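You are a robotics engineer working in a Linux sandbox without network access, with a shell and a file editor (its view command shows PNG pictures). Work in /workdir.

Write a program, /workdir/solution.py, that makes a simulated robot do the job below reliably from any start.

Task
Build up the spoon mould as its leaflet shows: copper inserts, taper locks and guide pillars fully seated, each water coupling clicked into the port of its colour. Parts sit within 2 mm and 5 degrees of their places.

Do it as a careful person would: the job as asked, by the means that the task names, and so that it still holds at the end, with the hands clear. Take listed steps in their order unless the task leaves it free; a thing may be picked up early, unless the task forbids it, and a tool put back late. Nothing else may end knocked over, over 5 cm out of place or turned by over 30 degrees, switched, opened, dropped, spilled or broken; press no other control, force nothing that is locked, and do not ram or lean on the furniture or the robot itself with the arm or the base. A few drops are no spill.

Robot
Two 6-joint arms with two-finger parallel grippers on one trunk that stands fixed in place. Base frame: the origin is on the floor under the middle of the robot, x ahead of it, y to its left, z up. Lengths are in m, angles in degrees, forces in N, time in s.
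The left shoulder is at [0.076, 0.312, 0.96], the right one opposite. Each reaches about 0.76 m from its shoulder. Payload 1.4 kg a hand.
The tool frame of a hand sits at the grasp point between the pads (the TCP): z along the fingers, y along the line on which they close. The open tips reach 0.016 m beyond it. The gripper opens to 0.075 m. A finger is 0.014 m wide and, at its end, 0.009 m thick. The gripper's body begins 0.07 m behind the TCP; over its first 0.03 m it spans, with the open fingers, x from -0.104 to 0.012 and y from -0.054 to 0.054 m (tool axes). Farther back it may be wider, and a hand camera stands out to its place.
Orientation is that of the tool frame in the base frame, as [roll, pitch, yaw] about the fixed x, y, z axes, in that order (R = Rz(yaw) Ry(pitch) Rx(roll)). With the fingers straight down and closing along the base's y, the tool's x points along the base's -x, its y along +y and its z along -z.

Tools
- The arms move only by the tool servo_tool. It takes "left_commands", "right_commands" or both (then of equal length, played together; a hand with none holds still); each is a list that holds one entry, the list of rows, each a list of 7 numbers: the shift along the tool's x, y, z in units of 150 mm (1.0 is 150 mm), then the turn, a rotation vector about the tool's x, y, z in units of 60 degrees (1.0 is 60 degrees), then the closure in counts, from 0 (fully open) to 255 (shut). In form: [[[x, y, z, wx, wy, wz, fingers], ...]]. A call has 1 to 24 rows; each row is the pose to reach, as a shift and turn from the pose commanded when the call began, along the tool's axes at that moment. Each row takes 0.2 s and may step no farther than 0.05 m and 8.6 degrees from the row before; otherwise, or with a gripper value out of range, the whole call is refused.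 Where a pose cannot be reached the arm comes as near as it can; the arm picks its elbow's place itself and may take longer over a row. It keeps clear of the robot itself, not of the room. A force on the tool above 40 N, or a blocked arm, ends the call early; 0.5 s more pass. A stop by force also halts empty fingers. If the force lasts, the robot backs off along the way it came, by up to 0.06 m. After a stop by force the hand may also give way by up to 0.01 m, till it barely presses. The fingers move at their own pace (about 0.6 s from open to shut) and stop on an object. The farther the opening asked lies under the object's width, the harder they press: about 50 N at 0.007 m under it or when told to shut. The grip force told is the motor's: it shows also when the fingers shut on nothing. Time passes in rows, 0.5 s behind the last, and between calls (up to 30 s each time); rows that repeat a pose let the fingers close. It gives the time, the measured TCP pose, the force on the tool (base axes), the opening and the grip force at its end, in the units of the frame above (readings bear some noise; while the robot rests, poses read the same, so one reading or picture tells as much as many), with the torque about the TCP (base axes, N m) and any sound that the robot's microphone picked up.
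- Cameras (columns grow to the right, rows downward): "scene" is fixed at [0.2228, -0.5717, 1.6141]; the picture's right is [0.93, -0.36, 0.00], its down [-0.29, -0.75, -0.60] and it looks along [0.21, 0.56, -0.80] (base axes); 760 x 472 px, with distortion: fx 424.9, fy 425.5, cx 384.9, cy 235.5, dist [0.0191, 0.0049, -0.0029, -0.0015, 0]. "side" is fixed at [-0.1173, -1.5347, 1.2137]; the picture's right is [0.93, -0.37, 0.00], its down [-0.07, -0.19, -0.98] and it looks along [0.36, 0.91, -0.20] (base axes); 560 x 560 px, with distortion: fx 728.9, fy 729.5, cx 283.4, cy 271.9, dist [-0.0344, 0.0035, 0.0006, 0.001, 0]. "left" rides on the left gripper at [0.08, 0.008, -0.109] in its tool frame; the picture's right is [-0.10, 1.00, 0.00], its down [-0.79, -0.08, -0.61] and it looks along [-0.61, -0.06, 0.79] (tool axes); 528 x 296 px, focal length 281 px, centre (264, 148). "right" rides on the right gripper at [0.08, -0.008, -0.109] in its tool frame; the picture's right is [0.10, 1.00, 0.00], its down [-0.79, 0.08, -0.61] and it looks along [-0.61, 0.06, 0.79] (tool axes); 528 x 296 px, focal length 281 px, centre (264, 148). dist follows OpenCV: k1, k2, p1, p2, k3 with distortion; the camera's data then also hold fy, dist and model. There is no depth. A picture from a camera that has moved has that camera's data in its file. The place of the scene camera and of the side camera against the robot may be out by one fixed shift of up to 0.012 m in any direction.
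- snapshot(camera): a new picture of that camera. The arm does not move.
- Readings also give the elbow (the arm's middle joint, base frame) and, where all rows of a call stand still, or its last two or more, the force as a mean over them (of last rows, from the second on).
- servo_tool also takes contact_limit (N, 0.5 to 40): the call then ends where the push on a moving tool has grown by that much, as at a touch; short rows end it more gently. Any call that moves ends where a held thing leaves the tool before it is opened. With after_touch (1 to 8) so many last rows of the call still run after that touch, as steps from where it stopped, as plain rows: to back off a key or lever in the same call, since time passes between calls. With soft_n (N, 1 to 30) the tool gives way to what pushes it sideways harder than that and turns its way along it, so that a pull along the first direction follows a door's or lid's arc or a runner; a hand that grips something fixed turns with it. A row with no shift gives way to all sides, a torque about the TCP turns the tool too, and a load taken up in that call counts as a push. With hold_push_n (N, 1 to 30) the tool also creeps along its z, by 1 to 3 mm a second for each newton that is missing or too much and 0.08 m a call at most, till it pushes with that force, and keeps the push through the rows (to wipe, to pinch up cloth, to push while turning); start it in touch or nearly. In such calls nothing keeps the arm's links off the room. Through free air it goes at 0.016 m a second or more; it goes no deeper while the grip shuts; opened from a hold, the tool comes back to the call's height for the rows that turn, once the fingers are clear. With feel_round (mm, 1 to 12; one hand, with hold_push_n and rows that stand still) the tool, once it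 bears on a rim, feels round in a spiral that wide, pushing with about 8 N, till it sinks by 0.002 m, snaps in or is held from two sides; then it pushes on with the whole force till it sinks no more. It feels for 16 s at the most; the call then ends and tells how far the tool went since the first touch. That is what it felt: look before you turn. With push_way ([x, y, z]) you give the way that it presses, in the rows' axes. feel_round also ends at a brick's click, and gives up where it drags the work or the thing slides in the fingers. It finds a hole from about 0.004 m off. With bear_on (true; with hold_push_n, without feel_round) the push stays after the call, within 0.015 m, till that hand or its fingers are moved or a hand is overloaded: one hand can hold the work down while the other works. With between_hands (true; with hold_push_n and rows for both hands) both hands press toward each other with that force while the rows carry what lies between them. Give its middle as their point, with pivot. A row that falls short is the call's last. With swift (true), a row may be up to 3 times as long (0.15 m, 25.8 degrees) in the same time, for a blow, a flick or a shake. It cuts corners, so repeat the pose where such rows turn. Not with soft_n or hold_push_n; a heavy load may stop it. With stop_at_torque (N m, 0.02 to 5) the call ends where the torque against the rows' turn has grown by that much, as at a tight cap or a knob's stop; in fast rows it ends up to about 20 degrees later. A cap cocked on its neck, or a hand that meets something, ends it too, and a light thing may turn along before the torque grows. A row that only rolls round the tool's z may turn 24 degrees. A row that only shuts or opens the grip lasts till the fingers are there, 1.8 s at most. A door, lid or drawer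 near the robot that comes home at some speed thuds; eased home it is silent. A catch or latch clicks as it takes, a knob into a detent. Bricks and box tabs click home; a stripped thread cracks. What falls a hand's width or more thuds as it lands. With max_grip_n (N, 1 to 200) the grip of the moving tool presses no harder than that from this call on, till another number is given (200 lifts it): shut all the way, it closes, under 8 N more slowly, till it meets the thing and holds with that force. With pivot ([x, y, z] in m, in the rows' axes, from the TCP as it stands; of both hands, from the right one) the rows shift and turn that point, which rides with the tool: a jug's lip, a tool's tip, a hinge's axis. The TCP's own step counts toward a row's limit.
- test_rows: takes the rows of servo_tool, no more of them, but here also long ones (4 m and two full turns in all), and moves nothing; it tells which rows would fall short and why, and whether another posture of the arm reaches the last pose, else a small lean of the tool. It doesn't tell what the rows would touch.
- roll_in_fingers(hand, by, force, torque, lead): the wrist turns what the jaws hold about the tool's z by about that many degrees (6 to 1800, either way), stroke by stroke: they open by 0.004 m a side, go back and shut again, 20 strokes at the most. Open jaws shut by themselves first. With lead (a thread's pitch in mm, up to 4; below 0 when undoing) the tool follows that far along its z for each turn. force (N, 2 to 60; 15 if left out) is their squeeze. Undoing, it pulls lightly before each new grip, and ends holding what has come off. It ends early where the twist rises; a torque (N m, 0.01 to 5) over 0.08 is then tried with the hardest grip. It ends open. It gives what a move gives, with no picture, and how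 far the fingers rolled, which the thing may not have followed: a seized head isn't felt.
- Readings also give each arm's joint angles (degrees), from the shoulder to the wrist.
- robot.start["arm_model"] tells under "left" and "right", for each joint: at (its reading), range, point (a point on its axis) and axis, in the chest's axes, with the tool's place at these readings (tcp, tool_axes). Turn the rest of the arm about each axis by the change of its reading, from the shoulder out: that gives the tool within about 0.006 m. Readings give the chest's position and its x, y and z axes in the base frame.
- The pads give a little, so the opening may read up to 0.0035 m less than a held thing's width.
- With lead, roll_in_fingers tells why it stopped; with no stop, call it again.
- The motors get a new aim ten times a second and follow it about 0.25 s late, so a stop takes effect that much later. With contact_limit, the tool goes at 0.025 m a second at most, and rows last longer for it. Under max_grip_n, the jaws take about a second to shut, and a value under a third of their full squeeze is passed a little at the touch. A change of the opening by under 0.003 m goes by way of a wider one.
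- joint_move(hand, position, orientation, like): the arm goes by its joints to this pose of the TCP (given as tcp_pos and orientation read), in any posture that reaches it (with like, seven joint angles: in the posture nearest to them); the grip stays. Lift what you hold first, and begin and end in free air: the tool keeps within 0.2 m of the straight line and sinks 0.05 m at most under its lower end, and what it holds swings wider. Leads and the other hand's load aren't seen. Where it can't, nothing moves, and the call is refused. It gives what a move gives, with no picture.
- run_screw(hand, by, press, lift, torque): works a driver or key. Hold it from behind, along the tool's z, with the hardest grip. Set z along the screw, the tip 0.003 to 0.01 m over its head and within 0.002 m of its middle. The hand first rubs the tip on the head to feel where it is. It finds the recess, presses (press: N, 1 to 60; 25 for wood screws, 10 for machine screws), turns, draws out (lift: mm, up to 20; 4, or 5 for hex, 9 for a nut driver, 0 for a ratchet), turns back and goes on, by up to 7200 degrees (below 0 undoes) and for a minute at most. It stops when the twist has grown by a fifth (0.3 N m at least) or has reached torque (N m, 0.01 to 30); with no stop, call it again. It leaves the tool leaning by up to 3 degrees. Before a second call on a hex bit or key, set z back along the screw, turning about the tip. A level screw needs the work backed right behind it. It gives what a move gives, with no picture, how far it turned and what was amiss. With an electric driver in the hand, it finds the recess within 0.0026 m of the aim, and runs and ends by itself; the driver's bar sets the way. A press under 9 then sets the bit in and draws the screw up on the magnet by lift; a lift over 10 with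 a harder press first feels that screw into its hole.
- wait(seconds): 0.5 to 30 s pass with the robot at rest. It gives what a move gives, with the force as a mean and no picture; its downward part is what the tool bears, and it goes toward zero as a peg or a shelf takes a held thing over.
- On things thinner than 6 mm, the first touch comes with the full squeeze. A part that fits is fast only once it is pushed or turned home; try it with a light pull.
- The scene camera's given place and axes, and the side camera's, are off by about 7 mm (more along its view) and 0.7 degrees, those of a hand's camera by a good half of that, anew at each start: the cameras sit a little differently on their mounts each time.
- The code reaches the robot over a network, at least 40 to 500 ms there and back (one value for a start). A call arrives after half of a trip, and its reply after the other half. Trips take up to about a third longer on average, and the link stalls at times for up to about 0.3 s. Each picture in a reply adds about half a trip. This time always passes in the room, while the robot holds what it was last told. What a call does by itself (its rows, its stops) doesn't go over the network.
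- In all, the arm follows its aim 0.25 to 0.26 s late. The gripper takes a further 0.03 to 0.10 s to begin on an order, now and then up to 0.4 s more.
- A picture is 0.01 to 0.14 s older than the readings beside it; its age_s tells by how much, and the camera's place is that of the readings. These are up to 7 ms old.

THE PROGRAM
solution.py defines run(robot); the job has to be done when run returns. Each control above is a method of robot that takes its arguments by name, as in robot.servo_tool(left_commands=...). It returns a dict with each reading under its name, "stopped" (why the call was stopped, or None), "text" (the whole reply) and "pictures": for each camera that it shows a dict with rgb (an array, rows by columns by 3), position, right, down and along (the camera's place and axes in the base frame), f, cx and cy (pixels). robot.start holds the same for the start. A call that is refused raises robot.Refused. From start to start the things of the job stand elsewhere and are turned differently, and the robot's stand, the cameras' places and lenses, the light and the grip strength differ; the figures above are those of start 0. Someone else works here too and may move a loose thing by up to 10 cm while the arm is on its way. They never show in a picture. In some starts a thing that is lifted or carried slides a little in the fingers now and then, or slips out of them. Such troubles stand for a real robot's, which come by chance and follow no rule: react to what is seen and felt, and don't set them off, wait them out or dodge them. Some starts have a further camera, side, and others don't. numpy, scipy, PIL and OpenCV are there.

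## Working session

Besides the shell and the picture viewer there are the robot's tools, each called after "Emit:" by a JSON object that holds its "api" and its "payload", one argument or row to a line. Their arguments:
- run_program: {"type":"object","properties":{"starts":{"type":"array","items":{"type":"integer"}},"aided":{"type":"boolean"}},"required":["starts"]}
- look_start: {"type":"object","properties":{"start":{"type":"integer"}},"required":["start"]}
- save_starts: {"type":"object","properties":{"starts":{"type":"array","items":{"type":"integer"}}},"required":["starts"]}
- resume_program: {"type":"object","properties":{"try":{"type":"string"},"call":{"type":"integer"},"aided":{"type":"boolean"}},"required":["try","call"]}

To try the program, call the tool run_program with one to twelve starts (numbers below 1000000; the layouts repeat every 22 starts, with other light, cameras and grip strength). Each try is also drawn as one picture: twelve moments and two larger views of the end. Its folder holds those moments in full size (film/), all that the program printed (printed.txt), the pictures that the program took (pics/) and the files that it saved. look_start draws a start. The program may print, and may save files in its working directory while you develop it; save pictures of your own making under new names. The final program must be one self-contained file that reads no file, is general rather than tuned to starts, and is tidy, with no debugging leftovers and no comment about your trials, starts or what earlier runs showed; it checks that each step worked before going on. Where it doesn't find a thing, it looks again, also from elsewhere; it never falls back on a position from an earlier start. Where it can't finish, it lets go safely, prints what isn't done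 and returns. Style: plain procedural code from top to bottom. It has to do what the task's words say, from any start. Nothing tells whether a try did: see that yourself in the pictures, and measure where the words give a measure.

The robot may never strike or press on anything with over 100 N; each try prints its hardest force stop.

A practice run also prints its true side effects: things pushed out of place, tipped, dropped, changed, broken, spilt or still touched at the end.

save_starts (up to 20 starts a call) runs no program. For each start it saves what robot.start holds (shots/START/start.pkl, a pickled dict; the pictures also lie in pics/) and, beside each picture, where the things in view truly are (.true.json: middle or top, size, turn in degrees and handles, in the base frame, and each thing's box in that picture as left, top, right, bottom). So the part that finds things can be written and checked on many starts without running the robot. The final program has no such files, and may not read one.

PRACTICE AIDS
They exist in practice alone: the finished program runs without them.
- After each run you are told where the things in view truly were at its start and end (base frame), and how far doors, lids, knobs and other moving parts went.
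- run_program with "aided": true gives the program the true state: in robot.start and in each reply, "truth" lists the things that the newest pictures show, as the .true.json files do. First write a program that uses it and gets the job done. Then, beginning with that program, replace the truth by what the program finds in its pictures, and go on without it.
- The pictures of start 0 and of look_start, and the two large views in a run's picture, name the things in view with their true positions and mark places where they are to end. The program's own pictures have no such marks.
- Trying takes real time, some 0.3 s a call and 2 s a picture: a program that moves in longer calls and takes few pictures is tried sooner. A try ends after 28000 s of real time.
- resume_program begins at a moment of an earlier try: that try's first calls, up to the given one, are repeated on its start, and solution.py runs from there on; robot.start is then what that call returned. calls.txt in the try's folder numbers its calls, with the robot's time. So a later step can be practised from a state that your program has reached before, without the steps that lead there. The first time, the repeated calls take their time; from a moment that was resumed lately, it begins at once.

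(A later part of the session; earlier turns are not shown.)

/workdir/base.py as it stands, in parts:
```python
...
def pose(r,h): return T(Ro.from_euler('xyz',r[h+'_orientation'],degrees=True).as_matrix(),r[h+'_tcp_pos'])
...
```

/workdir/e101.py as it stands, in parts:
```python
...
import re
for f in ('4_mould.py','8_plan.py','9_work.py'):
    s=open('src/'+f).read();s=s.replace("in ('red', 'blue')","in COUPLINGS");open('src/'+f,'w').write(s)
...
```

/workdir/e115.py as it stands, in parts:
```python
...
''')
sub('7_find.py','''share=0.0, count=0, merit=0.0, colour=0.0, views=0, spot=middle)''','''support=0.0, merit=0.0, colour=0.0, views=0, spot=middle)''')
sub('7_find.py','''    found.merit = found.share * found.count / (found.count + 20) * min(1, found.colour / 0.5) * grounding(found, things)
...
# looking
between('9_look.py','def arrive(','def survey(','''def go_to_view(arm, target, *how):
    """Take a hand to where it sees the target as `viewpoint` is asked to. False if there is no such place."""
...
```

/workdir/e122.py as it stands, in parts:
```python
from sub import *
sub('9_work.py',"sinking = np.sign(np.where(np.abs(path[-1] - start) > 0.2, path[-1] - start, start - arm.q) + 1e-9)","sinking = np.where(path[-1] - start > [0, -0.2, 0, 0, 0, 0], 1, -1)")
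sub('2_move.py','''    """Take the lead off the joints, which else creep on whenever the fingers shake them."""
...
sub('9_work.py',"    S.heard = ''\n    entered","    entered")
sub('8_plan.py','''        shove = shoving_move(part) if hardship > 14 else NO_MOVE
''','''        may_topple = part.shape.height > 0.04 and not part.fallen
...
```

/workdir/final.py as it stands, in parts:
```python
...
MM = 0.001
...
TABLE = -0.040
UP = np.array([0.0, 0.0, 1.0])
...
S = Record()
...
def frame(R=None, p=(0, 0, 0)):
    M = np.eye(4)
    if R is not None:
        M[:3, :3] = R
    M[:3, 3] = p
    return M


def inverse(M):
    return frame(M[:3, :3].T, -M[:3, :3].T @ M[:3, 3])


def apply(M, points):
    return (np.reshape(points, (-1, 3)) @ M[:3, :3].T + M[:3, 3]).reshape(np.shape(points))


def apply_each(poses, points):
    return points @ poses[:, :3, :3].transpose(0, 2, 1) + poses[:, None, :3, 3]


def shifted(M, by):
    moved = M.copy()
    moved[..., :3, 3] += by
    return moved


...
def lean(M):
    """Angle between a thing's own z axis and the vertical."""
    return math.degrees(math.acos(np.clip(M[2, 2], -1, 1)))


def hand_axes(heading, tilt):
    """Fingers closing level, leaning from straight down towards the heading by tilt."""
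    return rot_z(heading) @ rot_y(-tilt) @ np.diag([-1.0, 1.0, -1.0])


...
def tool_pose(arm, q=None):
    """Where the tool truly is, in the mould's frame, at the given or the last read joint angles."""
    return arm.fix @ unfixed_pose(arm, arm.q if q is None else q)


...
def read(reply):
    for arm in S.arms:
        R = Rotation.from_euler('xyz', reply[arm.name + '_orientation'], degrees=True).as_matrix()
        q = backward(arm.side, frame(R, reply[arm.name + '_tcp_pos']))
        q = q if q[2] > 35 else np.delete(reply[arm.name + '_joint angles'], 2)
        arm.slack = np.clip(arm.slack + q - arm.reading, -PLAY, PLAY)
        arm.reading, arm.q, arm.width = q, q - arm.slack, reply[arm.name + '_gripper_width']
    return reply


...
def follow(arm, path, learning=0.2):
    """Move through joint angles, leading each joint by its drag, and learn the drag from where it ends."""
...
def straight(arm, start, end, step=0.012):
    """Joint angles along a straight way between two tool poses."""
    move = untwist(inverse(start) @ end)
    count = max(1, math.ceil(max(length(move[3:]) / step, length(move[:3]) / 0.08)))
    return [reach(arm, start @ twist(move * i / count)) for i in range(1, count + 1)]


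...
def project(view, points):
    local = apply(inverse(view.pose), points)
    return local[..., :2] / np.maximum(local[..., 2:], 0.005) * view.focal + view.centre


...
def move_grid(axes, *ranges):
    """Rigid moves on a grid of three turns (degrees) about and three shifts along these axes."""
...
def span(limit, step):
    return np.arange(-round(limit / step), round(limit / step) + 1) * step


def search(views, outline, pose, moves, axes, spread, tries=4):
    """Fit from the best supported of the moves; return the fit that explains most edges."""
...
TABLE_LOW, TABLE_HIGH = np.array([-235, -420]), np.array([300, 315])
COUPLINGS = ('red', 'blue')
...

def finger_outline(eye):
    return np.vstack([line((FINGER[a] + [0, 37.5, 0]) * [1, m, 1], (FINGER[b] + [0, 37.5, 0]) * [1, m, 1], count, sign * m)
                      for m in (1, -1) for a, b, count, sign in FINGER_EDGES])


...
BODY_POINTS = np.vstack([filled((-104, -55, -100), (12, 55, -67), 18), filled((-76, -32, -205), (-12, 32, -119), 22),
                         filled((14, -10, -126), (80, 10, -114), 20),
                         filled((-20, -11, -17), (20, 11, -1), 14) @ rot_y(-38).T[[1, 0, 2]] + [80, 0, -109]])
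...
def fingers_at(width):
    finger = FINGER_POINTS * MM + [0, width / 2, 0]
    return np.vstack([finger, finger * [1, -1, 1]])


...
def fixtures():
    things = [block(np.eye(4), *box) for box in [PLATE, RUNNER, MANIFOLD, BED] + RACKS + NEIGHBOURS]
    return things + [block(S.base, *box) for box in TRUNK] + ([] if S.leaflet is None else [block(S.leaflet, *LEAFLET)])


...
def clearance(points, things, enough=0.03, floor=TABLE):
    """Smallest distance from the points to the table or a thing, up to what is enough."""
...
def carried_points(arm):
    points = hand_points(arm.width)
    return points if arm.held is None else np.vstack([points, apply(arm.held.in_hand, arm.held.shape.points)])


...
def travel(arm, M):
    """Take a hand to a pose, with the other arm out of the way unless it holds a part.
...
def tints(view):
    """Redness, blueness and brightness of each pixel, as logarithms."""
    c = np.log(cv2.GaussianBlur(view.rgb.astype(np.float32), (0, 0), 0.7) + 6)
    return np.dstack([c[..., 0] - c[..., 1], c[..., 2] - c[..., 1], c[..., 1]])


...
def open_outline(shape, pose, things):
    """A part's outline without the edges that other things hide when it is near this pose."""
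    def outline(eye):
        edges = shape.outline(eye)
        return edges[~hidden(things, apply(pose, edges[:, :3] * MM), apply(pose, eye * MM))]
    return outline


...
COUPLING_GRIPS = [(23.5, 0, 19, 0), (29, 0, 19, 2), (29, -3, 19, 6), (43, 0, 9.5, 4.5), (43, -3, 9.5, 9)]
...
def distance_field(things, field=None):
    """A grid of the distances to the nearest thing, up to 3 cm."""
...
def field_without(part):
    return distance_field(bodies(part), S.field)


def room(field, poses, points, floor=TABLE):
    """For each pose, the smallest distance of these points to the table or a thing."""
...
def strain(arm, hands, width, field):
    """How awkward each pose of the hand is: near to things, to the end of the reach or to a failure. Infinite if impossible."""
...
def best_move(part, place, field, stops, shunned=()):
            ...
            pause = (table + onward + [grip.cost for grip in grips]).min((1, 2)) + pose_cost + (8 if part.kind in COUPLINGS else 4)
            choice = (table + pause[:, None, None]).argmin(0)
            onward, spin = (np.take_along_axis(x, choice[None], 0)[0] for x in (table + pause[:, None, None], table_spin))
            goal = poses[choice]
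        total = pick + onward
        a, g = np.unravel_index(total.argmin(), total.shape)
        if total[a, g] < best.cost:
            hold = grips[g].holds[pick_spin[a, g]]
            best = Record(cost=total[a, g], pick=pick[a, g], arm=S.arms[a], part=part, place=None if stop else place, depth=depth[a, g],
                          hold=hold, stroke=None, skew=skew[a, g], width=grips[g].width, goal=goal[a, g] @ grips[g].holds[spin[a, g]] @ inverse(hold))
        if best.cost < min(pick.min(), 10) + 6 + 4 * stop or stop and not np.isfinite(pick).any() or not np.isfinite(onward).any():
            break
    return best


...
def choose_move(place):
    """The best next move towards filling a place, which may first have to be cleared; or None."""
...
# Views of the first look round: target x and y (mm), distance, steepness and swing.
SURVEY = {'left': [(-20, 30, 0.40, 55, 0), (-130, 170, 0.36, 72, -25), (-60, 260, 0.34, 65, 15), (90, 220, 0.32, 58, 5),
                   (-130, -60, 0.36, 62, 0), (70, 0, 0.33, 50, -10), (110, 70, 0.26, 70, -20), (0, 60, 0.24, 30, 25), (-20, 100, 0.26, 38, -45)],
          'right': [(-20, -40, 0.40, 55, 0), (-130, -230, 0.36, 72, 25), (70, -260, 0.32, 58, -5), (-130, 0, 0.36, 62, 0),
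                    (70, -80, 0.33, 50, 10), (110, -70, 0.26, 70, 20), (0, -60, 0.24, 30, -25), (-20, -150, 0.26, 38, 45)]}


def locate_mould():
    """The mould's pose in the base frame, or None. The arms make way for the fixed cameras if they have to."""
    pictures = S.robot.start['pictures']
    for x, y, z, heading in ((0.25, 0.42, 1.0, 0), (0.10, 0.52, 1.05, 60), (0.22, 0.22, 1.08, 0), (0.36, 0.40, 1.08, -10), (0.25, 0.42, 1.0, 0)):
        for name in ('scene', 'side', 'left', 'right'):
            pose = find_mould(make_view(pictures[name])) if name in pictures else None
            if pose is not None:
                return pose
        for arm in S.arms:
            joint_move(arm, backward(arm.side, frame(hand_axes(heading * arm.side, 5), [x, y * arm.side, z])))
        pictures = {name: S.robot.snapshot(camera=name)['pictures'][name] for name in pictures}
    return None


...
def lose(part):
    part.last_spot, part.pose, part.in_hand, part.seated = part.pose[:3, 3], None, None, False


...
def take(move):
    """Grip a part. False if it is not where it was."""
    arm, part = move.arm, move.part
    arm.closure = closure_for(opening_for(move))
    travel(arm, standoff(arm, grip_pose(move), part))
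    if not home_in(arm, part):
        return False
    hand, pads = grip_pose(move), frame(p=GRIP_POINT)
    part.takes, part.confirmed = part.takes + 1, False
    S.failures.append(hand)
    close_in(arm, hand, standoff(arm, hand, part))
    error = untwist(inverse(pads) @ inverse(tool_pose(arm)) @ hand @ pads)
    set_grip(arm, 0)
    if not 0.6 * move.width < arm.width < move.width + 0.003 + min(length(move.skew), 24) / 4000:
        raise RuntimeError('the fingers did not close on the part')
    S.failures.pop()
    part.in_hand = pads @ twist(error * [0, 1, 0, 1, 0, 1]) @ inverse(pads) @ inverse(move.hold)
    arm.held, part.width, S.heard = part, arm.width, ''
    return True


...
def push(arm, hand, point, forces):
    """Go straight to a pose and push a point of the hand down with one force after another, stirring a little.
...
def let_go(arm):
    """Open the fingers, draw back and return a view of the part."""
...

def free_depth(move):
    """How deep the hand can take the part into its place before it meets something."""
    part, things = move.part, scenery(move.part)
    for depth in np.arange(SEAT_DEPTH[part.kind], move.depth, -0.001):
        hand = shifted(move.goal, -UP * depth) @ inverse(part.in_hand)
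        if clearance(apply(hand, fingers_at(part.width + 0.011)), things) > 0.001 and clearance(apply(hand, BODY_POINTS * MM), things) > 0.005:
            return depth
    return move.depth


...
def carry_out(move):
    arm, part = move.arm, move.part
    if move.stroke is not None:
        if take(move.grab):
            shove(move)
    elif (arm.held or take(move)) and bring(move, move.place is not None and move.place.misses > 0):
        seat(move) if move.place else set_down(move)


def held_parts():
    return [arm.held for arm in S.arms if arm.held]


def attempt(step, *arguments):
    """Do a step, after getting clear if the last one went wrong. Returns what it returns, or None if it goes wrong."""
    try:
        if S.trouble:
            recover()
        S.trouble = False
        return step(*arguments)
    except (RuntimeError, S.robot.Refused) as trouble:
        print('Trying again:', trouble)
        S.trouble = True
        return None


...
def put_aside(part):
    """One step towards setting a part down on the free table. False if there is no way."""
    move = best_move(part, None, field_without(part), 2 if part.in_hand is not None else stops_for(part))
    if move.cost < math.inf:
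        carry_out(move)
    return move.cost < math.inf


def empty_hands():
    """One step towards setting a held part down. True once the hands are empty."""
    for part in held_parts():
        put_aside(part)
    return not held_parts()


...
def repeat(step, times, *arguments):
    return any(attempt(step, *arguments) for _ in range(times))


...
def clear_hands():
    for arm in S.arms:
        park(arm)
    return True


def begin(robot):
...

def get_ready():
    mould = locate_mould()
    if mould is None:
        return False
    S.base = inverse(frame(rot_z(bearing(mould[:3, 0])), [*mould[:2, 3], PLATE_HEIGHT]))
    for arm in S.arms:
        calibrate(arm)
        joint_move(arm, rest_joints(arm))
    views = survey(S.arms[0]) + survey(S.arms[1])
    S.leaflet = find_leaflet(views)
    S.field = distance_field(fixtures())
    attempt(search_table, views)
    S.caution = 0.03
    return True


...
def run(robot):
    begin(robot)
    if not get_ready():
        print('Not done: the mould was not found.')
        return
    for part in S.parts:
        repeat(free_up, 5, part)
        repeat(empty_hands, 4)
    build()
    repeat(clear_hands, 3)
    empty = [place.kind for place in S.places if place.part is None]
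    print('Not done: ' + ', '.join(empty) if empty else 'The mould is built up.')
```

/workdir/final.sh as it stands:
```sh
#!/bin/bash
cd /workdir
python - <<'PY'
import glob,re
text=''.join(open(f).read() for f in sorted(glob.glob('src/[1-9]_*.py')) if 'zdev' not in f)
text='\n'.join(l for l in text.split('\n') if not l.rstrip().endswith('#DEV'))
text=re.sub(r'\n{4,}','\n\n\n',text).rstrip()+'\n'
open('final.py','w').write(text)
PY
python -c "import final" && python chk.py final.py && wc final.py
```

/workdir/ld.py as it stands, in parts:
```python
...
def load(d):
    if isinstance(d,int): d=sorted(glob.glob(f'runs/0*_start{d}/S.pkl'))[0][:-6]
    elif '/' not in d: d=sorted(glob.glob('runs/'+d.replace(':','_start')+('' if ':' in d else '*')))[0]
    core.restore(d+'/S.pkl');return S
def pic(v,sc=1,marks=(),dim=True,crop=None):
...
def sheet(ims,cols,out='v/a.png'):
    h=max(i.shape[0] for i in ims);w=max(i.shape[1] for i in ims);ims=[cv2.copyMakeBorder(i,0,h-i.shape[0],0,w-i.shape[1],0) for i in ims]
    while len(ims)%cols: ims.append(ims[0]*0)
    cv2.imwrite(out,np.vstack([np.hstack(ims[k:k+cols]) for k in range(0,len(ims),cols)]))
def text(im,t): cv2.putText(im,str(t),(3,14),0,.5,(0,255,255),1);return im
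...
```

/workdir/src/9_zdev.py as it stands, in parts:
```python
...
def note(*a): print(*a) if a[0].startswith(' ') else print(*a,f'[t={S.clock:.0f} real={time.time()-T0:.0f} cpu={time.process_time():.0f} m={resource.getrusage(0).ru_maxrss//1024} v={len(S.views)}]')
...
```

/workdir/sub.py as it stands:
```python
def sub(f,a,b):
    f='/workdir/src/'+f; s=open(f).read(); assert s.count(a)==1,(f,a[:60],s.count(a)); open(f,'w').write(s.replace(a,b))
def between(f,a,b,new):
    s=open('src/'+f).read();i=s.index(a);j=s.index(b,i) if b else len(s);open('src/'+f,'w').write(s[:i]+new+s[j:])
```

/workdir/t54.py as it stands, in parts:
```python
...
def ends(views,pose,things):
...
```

```bash
cd /workdir; cat > /tmp/e.py <<'EOF'
from sub import *
sub('4_mould.py','def finger_outline(eye):\n','def finger_outline(_):\n    """The edges of the open fingers, which are the same from every eye."""\n')
sub('9_work.py','''    arm, part = move.arm, move.part
    note('MOVE', part.kind, part.pose[:2, 3] / MM, '->', move.goal[:2, 3] / MM, arm.name, round(move.cost, 1), move.note) #DEV
''','''    note('MOVE', move.part.kind, move.part.pose[:2, 3] / MM, '->', move.goal[:2, 3] / MM, move.arm.name, round(move.cost, 1), move.note) #DEV
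''')
sub('9_work.py','elif (arm.held or take(move)) and bring','elif (move.arm.held or take(move)) and bring')
EOF
PYTHONPATH=. python /tmp/e.py; ./final.sh; awk 'length>138 {print FILENAME":"FNR": "length": "$0}' final.py
```

```text
unused set()
  2387  16081 119057 final.py
final.py:1297: 142:     moves = move_grid(axes, span(24, 12), span(24, 12), span(12, 12), span(0.006, 0.003), span(0.006, 0.003), np.arange(-0.009, 0.016, 0.003))
final.py:1341: 148: SIDE_GRIPS = {'insert': [(height, 0, width, 0) for width in (62, 38) for height in (13, 24.3, -0.3)], 'red': COUPLING_GRIPS, 'blue': COUPLING_GRIPS,
final.py:1539: 150:                           hold=hold, stroke=None, skew=skew[a, g], width=grips[g].width, goal=goal[a, g] @ grips[g].holds[spin[a, g]] @ inverse(hold))
final.py:1567: 145:     free = (gaps.min(1) > min(gaps[0, 0], 0.004) - 0.001) & (np.minimum(ends[:, :2] / MM - TABLE_LOW, TABLE_HIGH - ends[:, :2] / MM).min(1) > 20)
final.py:1656: 145:                    (-130, -60, 0.36, 62, 0), (70, 0, 0.33, 50, -10), (110, 70, 0.26, 70, -20), (0, 60, 0.24, 30, 25), (-20, 100, 0.26, 38, -45)],
final.py:1664: 145:     for x, y, z, heading in ((0.25, 0.42, 1.0, 0), (0.10, 0.52, 1.05, 60), (0.22, 0.22, 1.08, 0), (0.36, 0.40, 1.08, -10), (0.25, 0.42, 1.0, 0)):
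final.py:1794: 140:             found = search([view], open_outline(part.shape, part.pose, things), part.pose, moves, middle, [2, 2, 2, 0.002, 0.002, 0.002], 2)
final.py:1913: 139:     there = found.share > 0.55 and found.count > 15 and (colour > 0.1 or plain and found.share > 0.65 - 0.1 * (part.kind not in COUPLINGS))
final.py:1924: 148:     found = search(views, lambda eye: whole(eye)[whole(eye)[:, 2] > depth / MM - 0.1], seat, moves, seat, [tip, tip, 0.3, 0.0003, 0.0003, 0.003], 3)
final.py:2142: 143:         if clearance(apply(hand, fingers_at(part.width + 0.011)), things) > 0.001 and clearance(apply(hand, BODY_POINTS * MM), things) > 0.005:
final.py:2154: 151:     entered = any(short < max(first - 0.0035, 0.0015) for short in push(arm, shifted(move.goal, -UP * first) @ inverse(part.in_hand), foot, (2, 5, 9)))
```

```bash
cd /workdir; cat exp_051.py; cat exp_off.py | head -40; cat sub.py
```

```text
begin(S.robot)
S.base=inverse(frame(None,[.575,.05,.78]));S.leaflet=None
for a in S.arms: a.base=S.base
arm=S.arms[0];arm.closure=closure_for(.035)
joint_move(arm,rest_joints(arm))
P=lambda:apply(tool_pose(arm),GRIP_POINT)/MM
for q0 in ([25,58,37,12,100,0],[25,53.3,48,15.6,86,-3]):
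    q0=np.array(q0,float)
    hand=tool_pose(arm,q0);part=Record(kind='pillar',shape=SHAPES['pillar'],pose=frame(p=apply(hand,GRIP_POINT)-UP*.054))
    above=standoff(arm,hand,part);q=reach(arm,above);path=straight(arm,above,hand,.008)
    follow(arm,joint_line(arm.q,q-[0,8,0,0,0,0])+[q]);joint_move(arm,arm.aim)
    for variant in 'ABCD':
        for rep in range(4):
            arm.closure=closure_for(.035)
            follow(arm,path[::-1]+[q,q]+path,learning=0)
            a=P();qa=arm.q.copy();lead=arm.aim-arm.q
            if variant=='A': rest(arm)
            if variant=='B': drive(arm,[qa+lead*s for s in (.85,.65,.45,.25,.1,0)])
            if variant=='C': drive(arm,[qa+lead*s for s in (.85,.7,.55,.5)])
            b=P();qb=arm.q.copy()
            set_grip(arm,0.016)
            print(variant,lead[1:4],'rest',b-a,(qb-qa)[1:4],'shut',P()-b,(arm.q-qb)[1:4])
        follow(arm,path[::-1]+[q],learning=0);joint_move(arm,arm.aim)
t=S.robot.start['time_s']
def ready(f,n):
    restore(f,False);S.views=[];S.log=[];S.field=distance_field(fixtures());S.failures=[];S.trouble=True;S.caution=.03;S.heard=''
    S.parts=true_parts(n)
    for p in S.parts: p.doubts=0;p.searches=0;p.confirmed=False;p.width=0
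    read(S.robot.start)
    for a in S.arms: a.aim=None
def from_view(d,i):
    restore(f'/workdir/runs/{d}/S.pkl',False);st=pickle.loads(S.views[i].state)
    for p,(P,seated,ih) in zip(S.parts,st): p.pose,p.seated,p.in_hand,p.searches,p.takes,p.doubts=P,seated,None,0,0,0;p.fallen=P is not None and lean(P)>12
    for pl in S.places: pl.part=None;pl.misses=0
    for p in S.parts:
        if p.seated: min(S.places,key=lambda pl:length(pl.mouth[:2]*MM-p.pose[:2,3])).part=p
    for p in lost_parts(): p.last_spot=next(s[0][:3,3] for k in range(i,0,-1) if hasattr(S.views[k],'state') for s in [pickle.loads(S.views[k].state)[[o is p for o in S.parts].index(True)]] if s[0] is not None)
    S.views=[];S.log=[];S.field=distance_field(fixtures());S.failures=[];S.trouble=True;S.heard=''
    read(S.robot.start)
    for a in S.arms: a.aim=None;a.held=None;a.fix=np.eye(4)
if t<200:
    ready(*(('/workdir/runs/030_start169/S0.pkl',15) if t>130 else ('/workdir/runs/038_start238/S0.pkl',18)))
    min([p for p in S.parts if p.kind=='lock'],key=lambda p:p.pose[0,3]).kind='red'
    repeat(work_on,7,S.places[5]);print('RESULT',S.places[5].part is not None)
def sub(f,a,b):
    f='/workdir/src/'+f; s=open(f).read(); assert s.count(a)==1,(f,a[:60],s.count(a)); open(f,'w').write(s.replace(a,b))
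def between(f,a,b,new):
    s=open('src/'+f).read();i=s.index(a);j=s.index(b,i) if b else len(s);open('src/'+f,'w').write(s[:i]+new+s[j:])
```

```bash
cd /workdir; cat > /tmp/e.py <<'EOF'
from sub import *
sub('7_find.py','''    moves = move_grid(axes, span(24, 12), span(24, 12), span(12, 12), span(0.006, 0.003), span(0.006, 0.003), np.arange(-0.009, 0.016, 0.003))
''','''    tips, shifts = span(24, 12), span(0.006, 0.003)
    moves = move_grid(axes, tips, tips, span(12, 12), shifts, shifts, np.arange(-0.009, 0.016, 0.003))
''')
sub('8_plan.py','''for height in (13, 24.3, -0.3)], 'red': COUPLING_GRIPS, 'blue': COUPLING_GRIPS,
''','''for height in (13, 24.3, -0.3)],
              'red': COUPLING_GRIPS, 'blue': COUPLING_GRIPS,
''')
sub('8_plan.py','''            best = Record(cost=total[a, g], pick=pick[a, g], arm=S.arms[a], part=part, place=None if stop else place, depth=depth[a, g],
                          hold=hold, stroke=None, skew=skew[a, g], width=grips[g].width, goal=goal[a, g] @ grips[g].holds[spin[a, g]] @ inverse(hold))
''','''            best = Record(cost=total[a, g], pick=pick[a, g], arm=S.arms[a], part=part, place=None if stop else place,
                          depth=depth[a, g], hold=hold, stroke=None, skew=skew[a, g], width=grips[g].width,
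                          goal=goal[a, g] @ grips[g].holds[spin[a, g]] @ inverse(hold))
''')
sub('8_plan.py','''    free = (gaps.min(1) > min(gaps[0, 0], 0.004) - 0.001) & (np.minimum(ends[:, :2] / MM - TABLE_LOW, TABLE_HIGH - ends[:, :2] / MM).min(1) > 20)
''','''    margins = np.minimum(ends[:, :2] / MM - TABLE_LOW, TABLE_HIGH - ends[:, :2] / MM).min(1)
    free = (gaps.min(1) > min(gaps[0, 0], 0.004) - 0.001) & (margins > 20)
''')
between('9_look.py',"SURVEY = {",'\n\ndef locate_mould','''SURVEY = {'left': [(-20, 30, 0.40, 55, 0), (-130, 170, 0.36, 72, -25), (-60, 260, 0.34, 65, 15),
                   (90, 220, 0.32, 58, 5), (-130, -60, 0.36, 62, 0), (70, 0, 0.33, 50, -10),
                   (110, 70, 0.26, 70, -20), (0, 60, 0.24, 30, 25), (-20, 100, 0.26, 38, -45)],
          'right': [(-20, -40, 0.40, 55, 0), (-130, -230, 0.36, 72, 25), (70, -260, 0.32, 58, -5),
                    (-130, 0, 0.36, 62, 0), (70, -80, 0.33, 50, 10), (110, -70, 0.26, 70, 20),
                    (0, -60, 0.24, 30, -25), (-20, -150, 0.26, 38, 45)]}
# Where the left hand goes, and the right one opposite, while the mould is not found: base frame x, y, z and heading.
SEARCH_POSES = [(0.25, 0.42, 1.0, 0), (0.10, 0.52, 1.05, 60), (0.22, 0.22, 1.08, 0), (0.36, 0.40, 1.08, -10), (0.25, 0.42, 1.0, 0)]
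''')
sub('9_look.py','''in ((0.25, 0.42, 1.0, 0), (0.10, 0.52, 1.05, 60), (0.22, 0.22, 1.08, 0), (0.36, 0.40, 1.08, -10), (0.25, 0.42, 1.0, 0)):''','in SEARCH_POSES:')
sub('9_look.py','''            found = search([view], open_outline(part.shape, part.pose, things), part.pose, moves, middle, [2, 2, 2, 0.002, 0.002, 0.002], 2)
''','''            found = search([view], open_outline(part.shape, part.pose, things), part.pose, moves, middle, np.repeat([2, 0.002], 3), 2)
''')
sub('9_work.py','''    there = found.share > 0.55 and found.count > 15 and (colour > 0.1 or plain and found.share > 0.65 - 0.1 * (part.kind not in COUPLINGS))
''','''    needed = 0.65 if part.kind in COUPLINGS and colour <= 0.1 else 0.55
    there = found.share > needed and found.count > 15 and (colour > 0.1 or plain)
''')
sub('9_work.py','''    found = search(views, lambda eye: whole(eye)[whole(eye)[:, 2] > depth / MM - 0.1], seat, moves, seat, [tip, tip, 0.3, 0.0003, 0.0003, 0.003], 3)
''','''    spread = [tip, tip, 0.3, 0.0003, 0.0003, 0.003]
    found = search(views, lambda eye: whole(eye)[whole(eye)[:, 2] > depth / MM - 0.1], seat, moves, seat, spread, 3)
''')
sub('9_work.py','''        if clearance(apply(hand, fingers_at(part.width + 0.011)), things) > 0.001 and clearance(apply(hand, BODY_POINTS * MM), things) > 0.005:
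''','''        fingers, body = (clearance(apply(hand, points), things) for points in (fingers_at(part.width + 0.011), BODY_POINTS * MM))
        if fingers > 0.001 and body > 0.005:
''')
sub('9_work.py','''    entered = any(short < max(first - 0.0035, 0.0015) for short in push(arm, shifted(move.goal, -UP * first) @ inverse(part.in_hand), foot, (2, 5, 9)))
    if not entered:
''','''    inside = shifted(move.goal, -UP * first) @ inverse(part.in_hand)
    if not any(short < max(first - 0.0035, 0.0015) for short in push(arm, inside, foot, (2, 5, 9))):
''')
sub('9_work.py','''def free_depth(move):''','''def lay_down(arm):
    """Lower the held part onto the free table however it sits in the fingers, and let go. It has to be looked for afterwards."""
    part, points = arm.held, carried_points(arm)
    places = product((-0.19, -0.16, -0.13), span(0.28, 0.035), span(90, 30), (0, 20))
    hands = np.array([frame(hand_axes(heading, tilt), (x, y, 0)) for x, y, heading, tilt in places])
    hands[:, 2, 3] = TABLE - apply_each(hands, points)[..., 2].min(1)
    field = field_without(part)
    hand = hands[(strain(arm, hands, 0.075, field) - room(field, hands, points, -1) / MM).argmin()]
    travel(arm, shifted(hand, UP * 0.03))
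    follow(arm, straight(arm, tool_pose(arm), hand, 0.005), learning=0)
    part.pose = tool_pose(arm) @ part.in_hand
    let_go(arm)
    lose(part)


def free_depth(move):''')
sub('9_work.py','''    for part in held_parts():
        put_aside(part)
    return not held_parts()
''','''    for arm in S.arms:
        if arm.held is not None and not put_aside(arm.held):
            lay_down(arm)
    return not held_parts()
''')
sub('9_work.py','except (RuntimeError, S.robot.Refused) as trouble:','except (RuntimeError, ValueError, S.robot.Refused) as trouble:')
sub('9_work.py','''    if not get_ready():
        print('Not done: the mould was not found.')
''','''    if not attempt(get_ready):
        print('Not done: the mould could not be found and looked over.')
''')
sub('9_work.py','''def get_ready():
''','''def get_ready():
    """Find the mould, calibrate the arms by it and take stock of the table. False if the mould is not found."""
''')
EOF
PYTHONPATH=. python /tmp/e.py; ./final.sh; awk 'length>138 {print FILENAME":"FNR": "length": "$0}' final.py; ./mk.sh
cat > exp.py <<'EOF'
begin(S.robot)
get_ready()
for kind in ('lock','insert','pillar'):
    place=next(p for p in S.places if p.kind==kind)
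    for _ in range(3):
        move=choose_move(place)
        if attempt(take,move): break
    note('TAKEN',kind,move.part.pose[:3,3]/MM,move.arm.name)
    attempt(lay_down,move.arm)
    note('LAID',move.part.last_spot/MM if move.part.last_spot is not None else None, move.arm.held is None)
    attempt(search_table,[])
    note('FOUND',move.part.pose[:3,3]/MM,lean(move.part.pose))
clear_hands()
EOF
```

```text
unused set()
  2415  16256 120362 final.py
```

Emit:
{"api": "run_program", "payload": {
  "starts": [0]
}}

```text
start 0: the program ran to its end; ended at 325 s after 132 calls; force stops 0; side effects: none; picture: runs/053_start0/film.png
truly, at the start (base frame, m): cavity insert middle [0.721, 0.311, 0.752], turned 8.0 degrees; cavity insert middle [0.422, 0.098, 0.752], turned 101.0 degrees; cavity insert middle [0.421, -0.011, 0.752], turned 151.0 degrees; cavity insert middle [0.51, -0.257, 0.752], turned 62.0 degrees; guide pillar middle [0.379, -0.101, 0.778], turned -5.0 degrees; guide pillar middle [0.416, -0.16, 0.778], turned -19.0 degrees; guide pillar middle [0.45, -0.098, 0.778], turned -113.0 degrees; thick guide pillar middle [0.633, -0.253, 0.778], turned 47.0 degrees; taper lock middle [0.506, 0.264, 0.757], turned 145.0 degrees; taper lock middle [0.424, 0.268, 0.757], turned 79.0 degrees; blue water coupling middle [0.476, 0.203, 0.763], turned -105.0 degrees; red water coupling middle [0.657, 0.236, 0.763], turned -169.0 degrees; blue hose plug middle [0.396, -0.388, 0.747], turned 180.0 degrees; yellow hose plug middle [0.436, -0.388, 0.747], turned 180.0 degrees; blue hose plug middle [0.476, -0.388, 0.747], turned 180.0 degrees; yellow hose plug middle [0.516, -0.388, 0.747], turned 180.0 degrees
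truly, at the end (base frame, m): cavity insert middle [0.721, 0.311, 0.752], turned 8.0 degrees; cavity insert middle [0.422, 0.098, 0.752], turned 101.0 degrees; cavity insert middle [0.421, -0.011, 0.752], turned 151.0 degrees; cavity insert middle [0.51, -0.257, 0.752], turned 62.0 degrees; guide pillar middle [0.379, -0.101, 0.778], turned -5.0 degrees; guide pillar middle [0.416, -0.16, 0.778], turned -19.0 degrees; guide pillar middle [0.45, -0.098, 0.778], turned -113.0 degrees; thick guide pillar middle [0.633, -0.253, 0.778], turned 47.0 degrees; taper lock middle [0.389, 0.179, 0.754], turned 0.0 degrees; taper lock middle [0.424, 0.268, 0.757], turned 79.0 degrees; blue water coupling middle [0.476, 0.203, 0.763], turned -105.0 degrees; red water coupling middle [0.657, 0.236, 0.763], turned -169.0 degrees; blue hose plug middle [0.396, -0.388, 0.747], turned 180.0 degrees; yellow hose plug middle [0.436, -0.388, 0.747], turned 180.0 degrees; blue hose plug middle [0.476, -0.388, 0.747], turned 180.0 degrees; yellow hose plug middle [0.516, -0.388, 0.747], turned 180.0 degrees

TypeError: 'NoneType' object is not subscriptable
END [t=325 real=390 cpu=146 m=484 v=39]
```

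```bash
cd /workdir; cut -c1-200 runs/053_start0/log.txt | grep -v "stock\|claim" | tail -50
```

```text
leaflet (array([-3. ,  0.1, -0.1]), 188) mould [0.6 0.  0.8] [9, 8] [t=92 real=100 cpu=26 m=484 v=17]
   loose 1.0 1.0 83 0.86 [ 0.2 -0.2  0.1] [True]
   lined [-0.1  1.4  0.6] [-0.3 -0.2  0.2 -0.2 -0.3  0. ] [ 1  1  1 -1  1  1]
   lined [-0.9  1.2 -1.3] [-0.2  0.1  0.2 -0.2 -0.2  0.1] [ 1  1  1 -1  1  1]
   sunk [-1.6  0.4 -0.8] [-0.1 -0.1  0.3 -0.1 -0.1  0.2]
   at grip [-1.7  0.5 -0.8]
   shut 0.0254
TAKEN lock [-68.3 213.5 -39.7] left [t=122 real=128 cpu=35 m=484 v=18]
LAID [-189.1  152.5  -33.7] True [t=136 real=145 cpu=36 m=484 v=19]
   examine lock merit 0.00 views 0 colour 0.00 at [-157.9  220.7  -10.2] lean 24 [0.0, 0.0]
   examine lock merit 0.42 views 8 colour 0.24 at [-184.9  129.1  -26.5] lean 91 [0.42, 0.32]
Traceback (most recent call last):
  File "solution.py", line 2513, in run
    if os.path.exists('/workdir/exp.py'): S.robot=robot;exec(open('/workdir/exp.py').read(),globals())
                                                        ~~~~^^^^^^^^^^^^^^^^^^^^^^^^^^^^^^^^^^^^^^^^^^
  File "<string>", line 12, in <module>
TypeError: 'NoneType' object is not subscriptable
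END [t=325 real=390 cpu=146 m=484 v=39]
```

View /workdir/runs/053_start0/film.png

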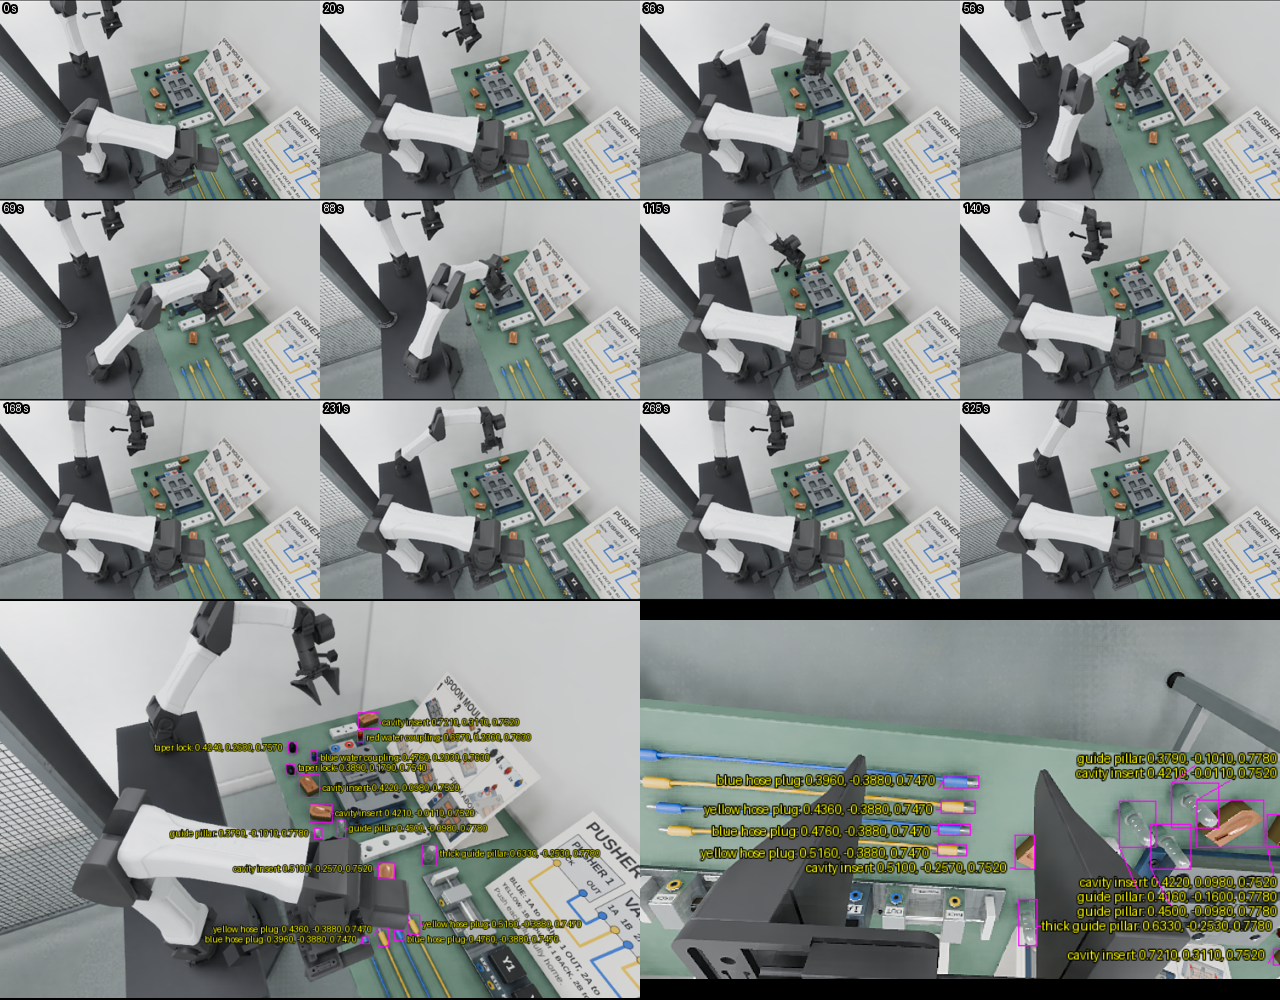

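```bash
cd /workdir; cut -c1-200 runs/053_start0/log.txt | sed -n '/LAID/,$p' | head -30; grep -n "stock lock\|claim lock" runs/053_start0/log.txt | head -4 | cut -c1-200; cat ld.py; ls runs/053_start0/pics | wc -l
```

```text
LAID [-189.1  152.5  -33.7] True [t=136 real=145 cpu=36 m=484 v=19]
   stock lock fallen=True merit 0.52 views 1 colour 0.57 at [-161.4  221.    -3.1] lean 19 [0.52, 0.5]
   examine lock merit 0.00 views 0 colour 0.00 at [-157.9  220.7  -10.2] lean 24 [0.0, 0.0]
   stock lock fallen=True merit 0.41 views 5 colour 0.65 at [-186.1  124.7  -25.9] lean 98 [0.41, 0.33]
   stock lock fallen=False merit 0.41 views 7 colour 0.55 at [-186.6  137.9  -23.9] lean 0 [0.41]
   stock lock fallen=False merit 0.41 views 7 colour 0.55 at [-186.6  137.9  -23.9] lean 0 [0.41]
   stock lock fallen=True merit 0.45 views 8 colour 0.25 at [-184.9  129.1  -26.7] lean 91 [0.45, 0.36]
   stock lock fallen=True merit 0.45 views 8 colour 0.25 at [-184.9  129.   -26.7] lean 91 [0.45, 0.36]
   examine lock merit 0.42 views 8 colour 0.24 at [-184.9  129.1  -26.5] lean 91 [0.42, 0.32]
Traceback (most recent call last):
  File "solution.py", line 2513, in run
    if os.path.exists('/workdir/exp.py'): S.robot=robot;exec(open('/workdir/exp.py').read(),globals())
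                                                        ~~~~^^^^^^^^^^^^^^^^^^^^^^^^^^^^^^^^^^^^^^^^^^
  File "<string>", line 12, in <module>
TypeError: 'NoneType' object is not subscriptable
END [t=325 real=390 cpu=146 m=484 v=39]
10:   stock lock fallen=False merit 0.89 views 6 colour 0.77 at [-68.6 213.7 -22.6] lean 0 [0.89]
11:   claim lock merit 0.89 at [-68.6 213.7 -22.6] lean 0 [0.89]
12:   stock lock fallen=False merit 0.89 views 3 colour 0.76 at [-150.4  218.   -22.4] lean 0 [0.89]
13:   claim lock merit 0.89 at [-150.4  218.   -22.4] lean 0 [0.89]
from core import *
import core
import pickle,glob,json,sys,time
np.set_printoptions(precision=2,suppress=True,linewidth=190)
def load(d):
    if isinstance(d,int): d=sorted(glob.glob(f'runs/0*_start{d}/S.pkl'))[0][:-6]
    elif '/' not in d: d=sorted(glob.glob('runs/'+d.replace(':','_start')+('' if ':' in d else '*')))[0]
    core.restore(d+'/S.pkl');return S
def pic(v,sc=1,marks=(),dim=True,crop=None):
    im=v.rgb.copy()
    if dim: im[v.free==0]=im[v.free==0]*[.6,.4,.6]
    if crop is not None:
        c,w,h=crop;o=np.round(np.array(c)-np.array([w,h])/2/sc)
        im=cv2.warpAffine(im,np.array([[sc,0,-o[0]*sc+sc/2-.5],[0,sc,-o[1]*sc+sc/2-.5]]),(w,h),flags=cv2.INTER_CUBIC)
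    else: im=cv2.resize(im,None,fx=sc,fy=sc,interpolation=cv2.INTER_CUBIC);o=0
    for U,col in marks:
        for u in U:
            if np.abs(u).max()<3000: cv2.circle(im,tuple(np.round(((u-o+.5)*sc-.5)*16).astype(int).tolist()),12,col,-1,cv2.LINE_AA,4)
    return np.ascontiguousarray((im[::-1,::-1] if getattr(v,'arm',None) else im)[:,:,::-1])
def sheet(ims,cols,out='v/a.png'):
    h=max(i.shape[0] for i in ims);w=max(i.shape[1] for i in ims);ims=[cv2.copyMakeBorder(i,0,h-i.shape[0],0,w-i.shape[1],0) for i in ims]
    while len(ims)%cols: ims.append(ims[0]*0)
    cv2.imwrite(out,np.vstack([np.hstack(ims[k:k+cols]) for k in range(0,len(ims),cols)]))
def text(im,t): cv2.putText(im,str(t),(3,14),0,.5,(0,255,255),1);return im
HAVE=[0,1,2,3,5,7,10,11,14,15,18]
def old(n):
    s=pickle.load(open(sorted(glob.glob(f'runs/0*_start{n}/S.pkl'))[0],'rb'))
    S.base=s['first_base'];S.places=new_places();S.log=[];S.arms=s['arms'];S.views=s['views'][1:];S.parts=[]
    for v in S.views: v.image=cv2.GaussianBlur(np.sqrt(v.rgb.astype(np.float32)*255),(0,0),.6);v.ridges=edge_field(v.image,.8,1.3)
    return true_parts(n)
def rd(d): return sorted(glob.glob('runs/'+d.replace(':','_start')))[0]
def resurvey(d,quiet=False):
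    core.restore(rd(d)+'/S0.pkl',False)
    S.views=S.views[:15];S.log=[];S.places=new_places();S.caution=.03
    S.parts=[Record(kind=p.kind,shape=SHAPES[p.kind],pose=None,in_hand=None,width=0.,fallen=False,seated=False,takes=0,last_spot=None,searches=0,doubts=0,confirmed=False) for p in S.places]
    S.leaflet=frame(rot_y(LEAFLET_LEAN),(0.125,-0.04,TABLE))
    for a in S.arms:
        q=a.q;a.__dict__.update(vars(new_arm(a.name,a.side)));calibrate(a);a.q=rest_joints(a);own=[];m=False
        for v in [v for v in S.views if v.arm is a]:
            revive(v);v.free[3:-3,3:-3]=1;own.append(v);m=m or measure_mount(a,own);learn_from(v,(8,) if len(a.sights)<2 else (0,8))
        for v in own:
            if not v.placed: learn_from(v,(0,3))
        a.table=table_colour(own)
        for v in own: label(v)
    S.leaflet=find_leaflet(S.views);S.field=distance_field(fixtures())
    if not quiet: print(d,' '.join(f'{l[1][0]}{l[2]}:{l[3]:.2f}' for l in S.log if l[0]=='sight'),S.log[-1][1:])
    return S.views
SURV={0:'018:110',1:'017:1',2:'017:2',3:'018:113',4:'019:114',5:'018:115',6:'019:116',7:'018:117',8:'018:118',9:'017:9',10:'018:120',11:'019:121',12:'019:122',13:'018:123',14:'018:124',15:'020:15',16:'020:16',17:'020:17',18:'020:18',19:'020:19',20:'020:20',21:'020:21'}
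FALL={(7,'blue'):(104,60,-.025),(7,'pillar'):(178,94,-.030),(11,'blue'):(21,90,-.0305),(13,'blue'):(17,90,-.0305)}
def world(n):
    core.restore(f'v/surv{n}.pkl',False);S.views=[];S.log=[];S.places=new_places();S.failures=[]
    B=S.base
    if n==11: S.base=inverse(frame(None,[.525,0,.78]))
    T=true_parts(n);S.base=B;S.parts=[]
    for place in S.places:
        p=next(p for p in T if p.kind==place.kind);T=[o for o in T if o is not p];S.parts.append(p);p.failed=[];p.width=0
        if p.tilt:
            c=apply(p.pose,[0,0,.011 if p.kind=='blue' else .01]);b=FALL[n,p.kind]
            R=rot_z(b[0])@rot_y(b[1]);p.pose=frame(R,np.r_[c[:2],b[2]]-R[:,2]*p.shape.height/2)
    for a in S.arms: a.q=rest_joints(a);a.held=None;a.fix=np.eye(4)
    S.field=distance_field(fixtures())
def at_view(run,i):
    S=load(run);S.field=distance_field(fixtures());st=pickle.loads(S.views[i].state)
    for p,(P,seated,ih) in zip(S.parts,st): p.pose,p.seated,p.in_hand=P,seated,None
    for pl in S.places:
        if pl.part is not None and not pl.part.seated: pl.part=None
    for p in S.parts:
        if p.seated: min(S.places,key=lambda pl:length(pl.mouth[:2]*MM-p.pose[:2,3])).part=p
    for a in S.arms: a.fix=np.eye(4);a.q=rest_joints(a);a.held=None
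    S.failures=[]
    return S
86
```

```bash
cd /workdir; rm exp.py; cat > t120.py <<'EOF'
from ld import *
S=load('053:0');S.field=distance_field(fixtures())
P=np.array([-.185,.129,-.0265])
ims=[]
pal=np.array([[0,0,0],[255,0,255],[0,160,0],[200,200,200],[255,140,60],[40,40,40],[255,0,0],[0,0,255]],np.uint8)
for i,v in enumerate(S.views):
    if i<19: continue
    u=project(v,P)
    if not (0<u[0]<528 and 0<u[1]<296): continue
    a=text(pic(v,4,crop=(u,240,200),dim=False),i)
    w=Record(**vars(v));w.rgb=pal[v.labels]
    ims+= [a,pic(w,4,crop=(u,240,200),dim=False)]
    print(i,(tints(v)-v.arm.table)[int(u[1]),int(u[0])],v.rgb[int(u[1]),int(u[0])],bool(v.placed))
sheet(ims[:30],6)
EOF
python t120.py
```

```text
19 [ 0.1   0.19 -0.72] [72 75 83] True
20 [ 0.07  0.18 -0.58] [73 78 87] True
21 [ 0.09  0.16 -0.84] [56 59 64] True
23 [ 0.06  0.19 -1.27] [22 25 30] True
24 [ 0.08  0.16 -0.33] [100 107 116] True
25 [ 0.07  0.17 -0.46] [ 86  93 102] True
26 [ 0.07  0.16 -0.58] [74 80 87] True
29 [ 0.03  0.14 -2.11] [13 15 16] True
30 [ 0.05  0.14 -1.84] [15 17 18] True
31 [ 0.07  0.16 -1.27] [37 40 44] True
32 [ 0.09  0.19 -0.78] [60 63 71] True
33 [ 0.07  0.17 -1.04] [45 48 53] True
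34 [ 0.08  0.17 -0.49] [84 89 98] True
35 [ 0.09  0.17 -0.44] [ 88  93 102] True
36 [ 0.07  0.17 -0.64] [68 74 81] True
38 [ 0.07  0.17 -1.26] [33 36 40] True
```

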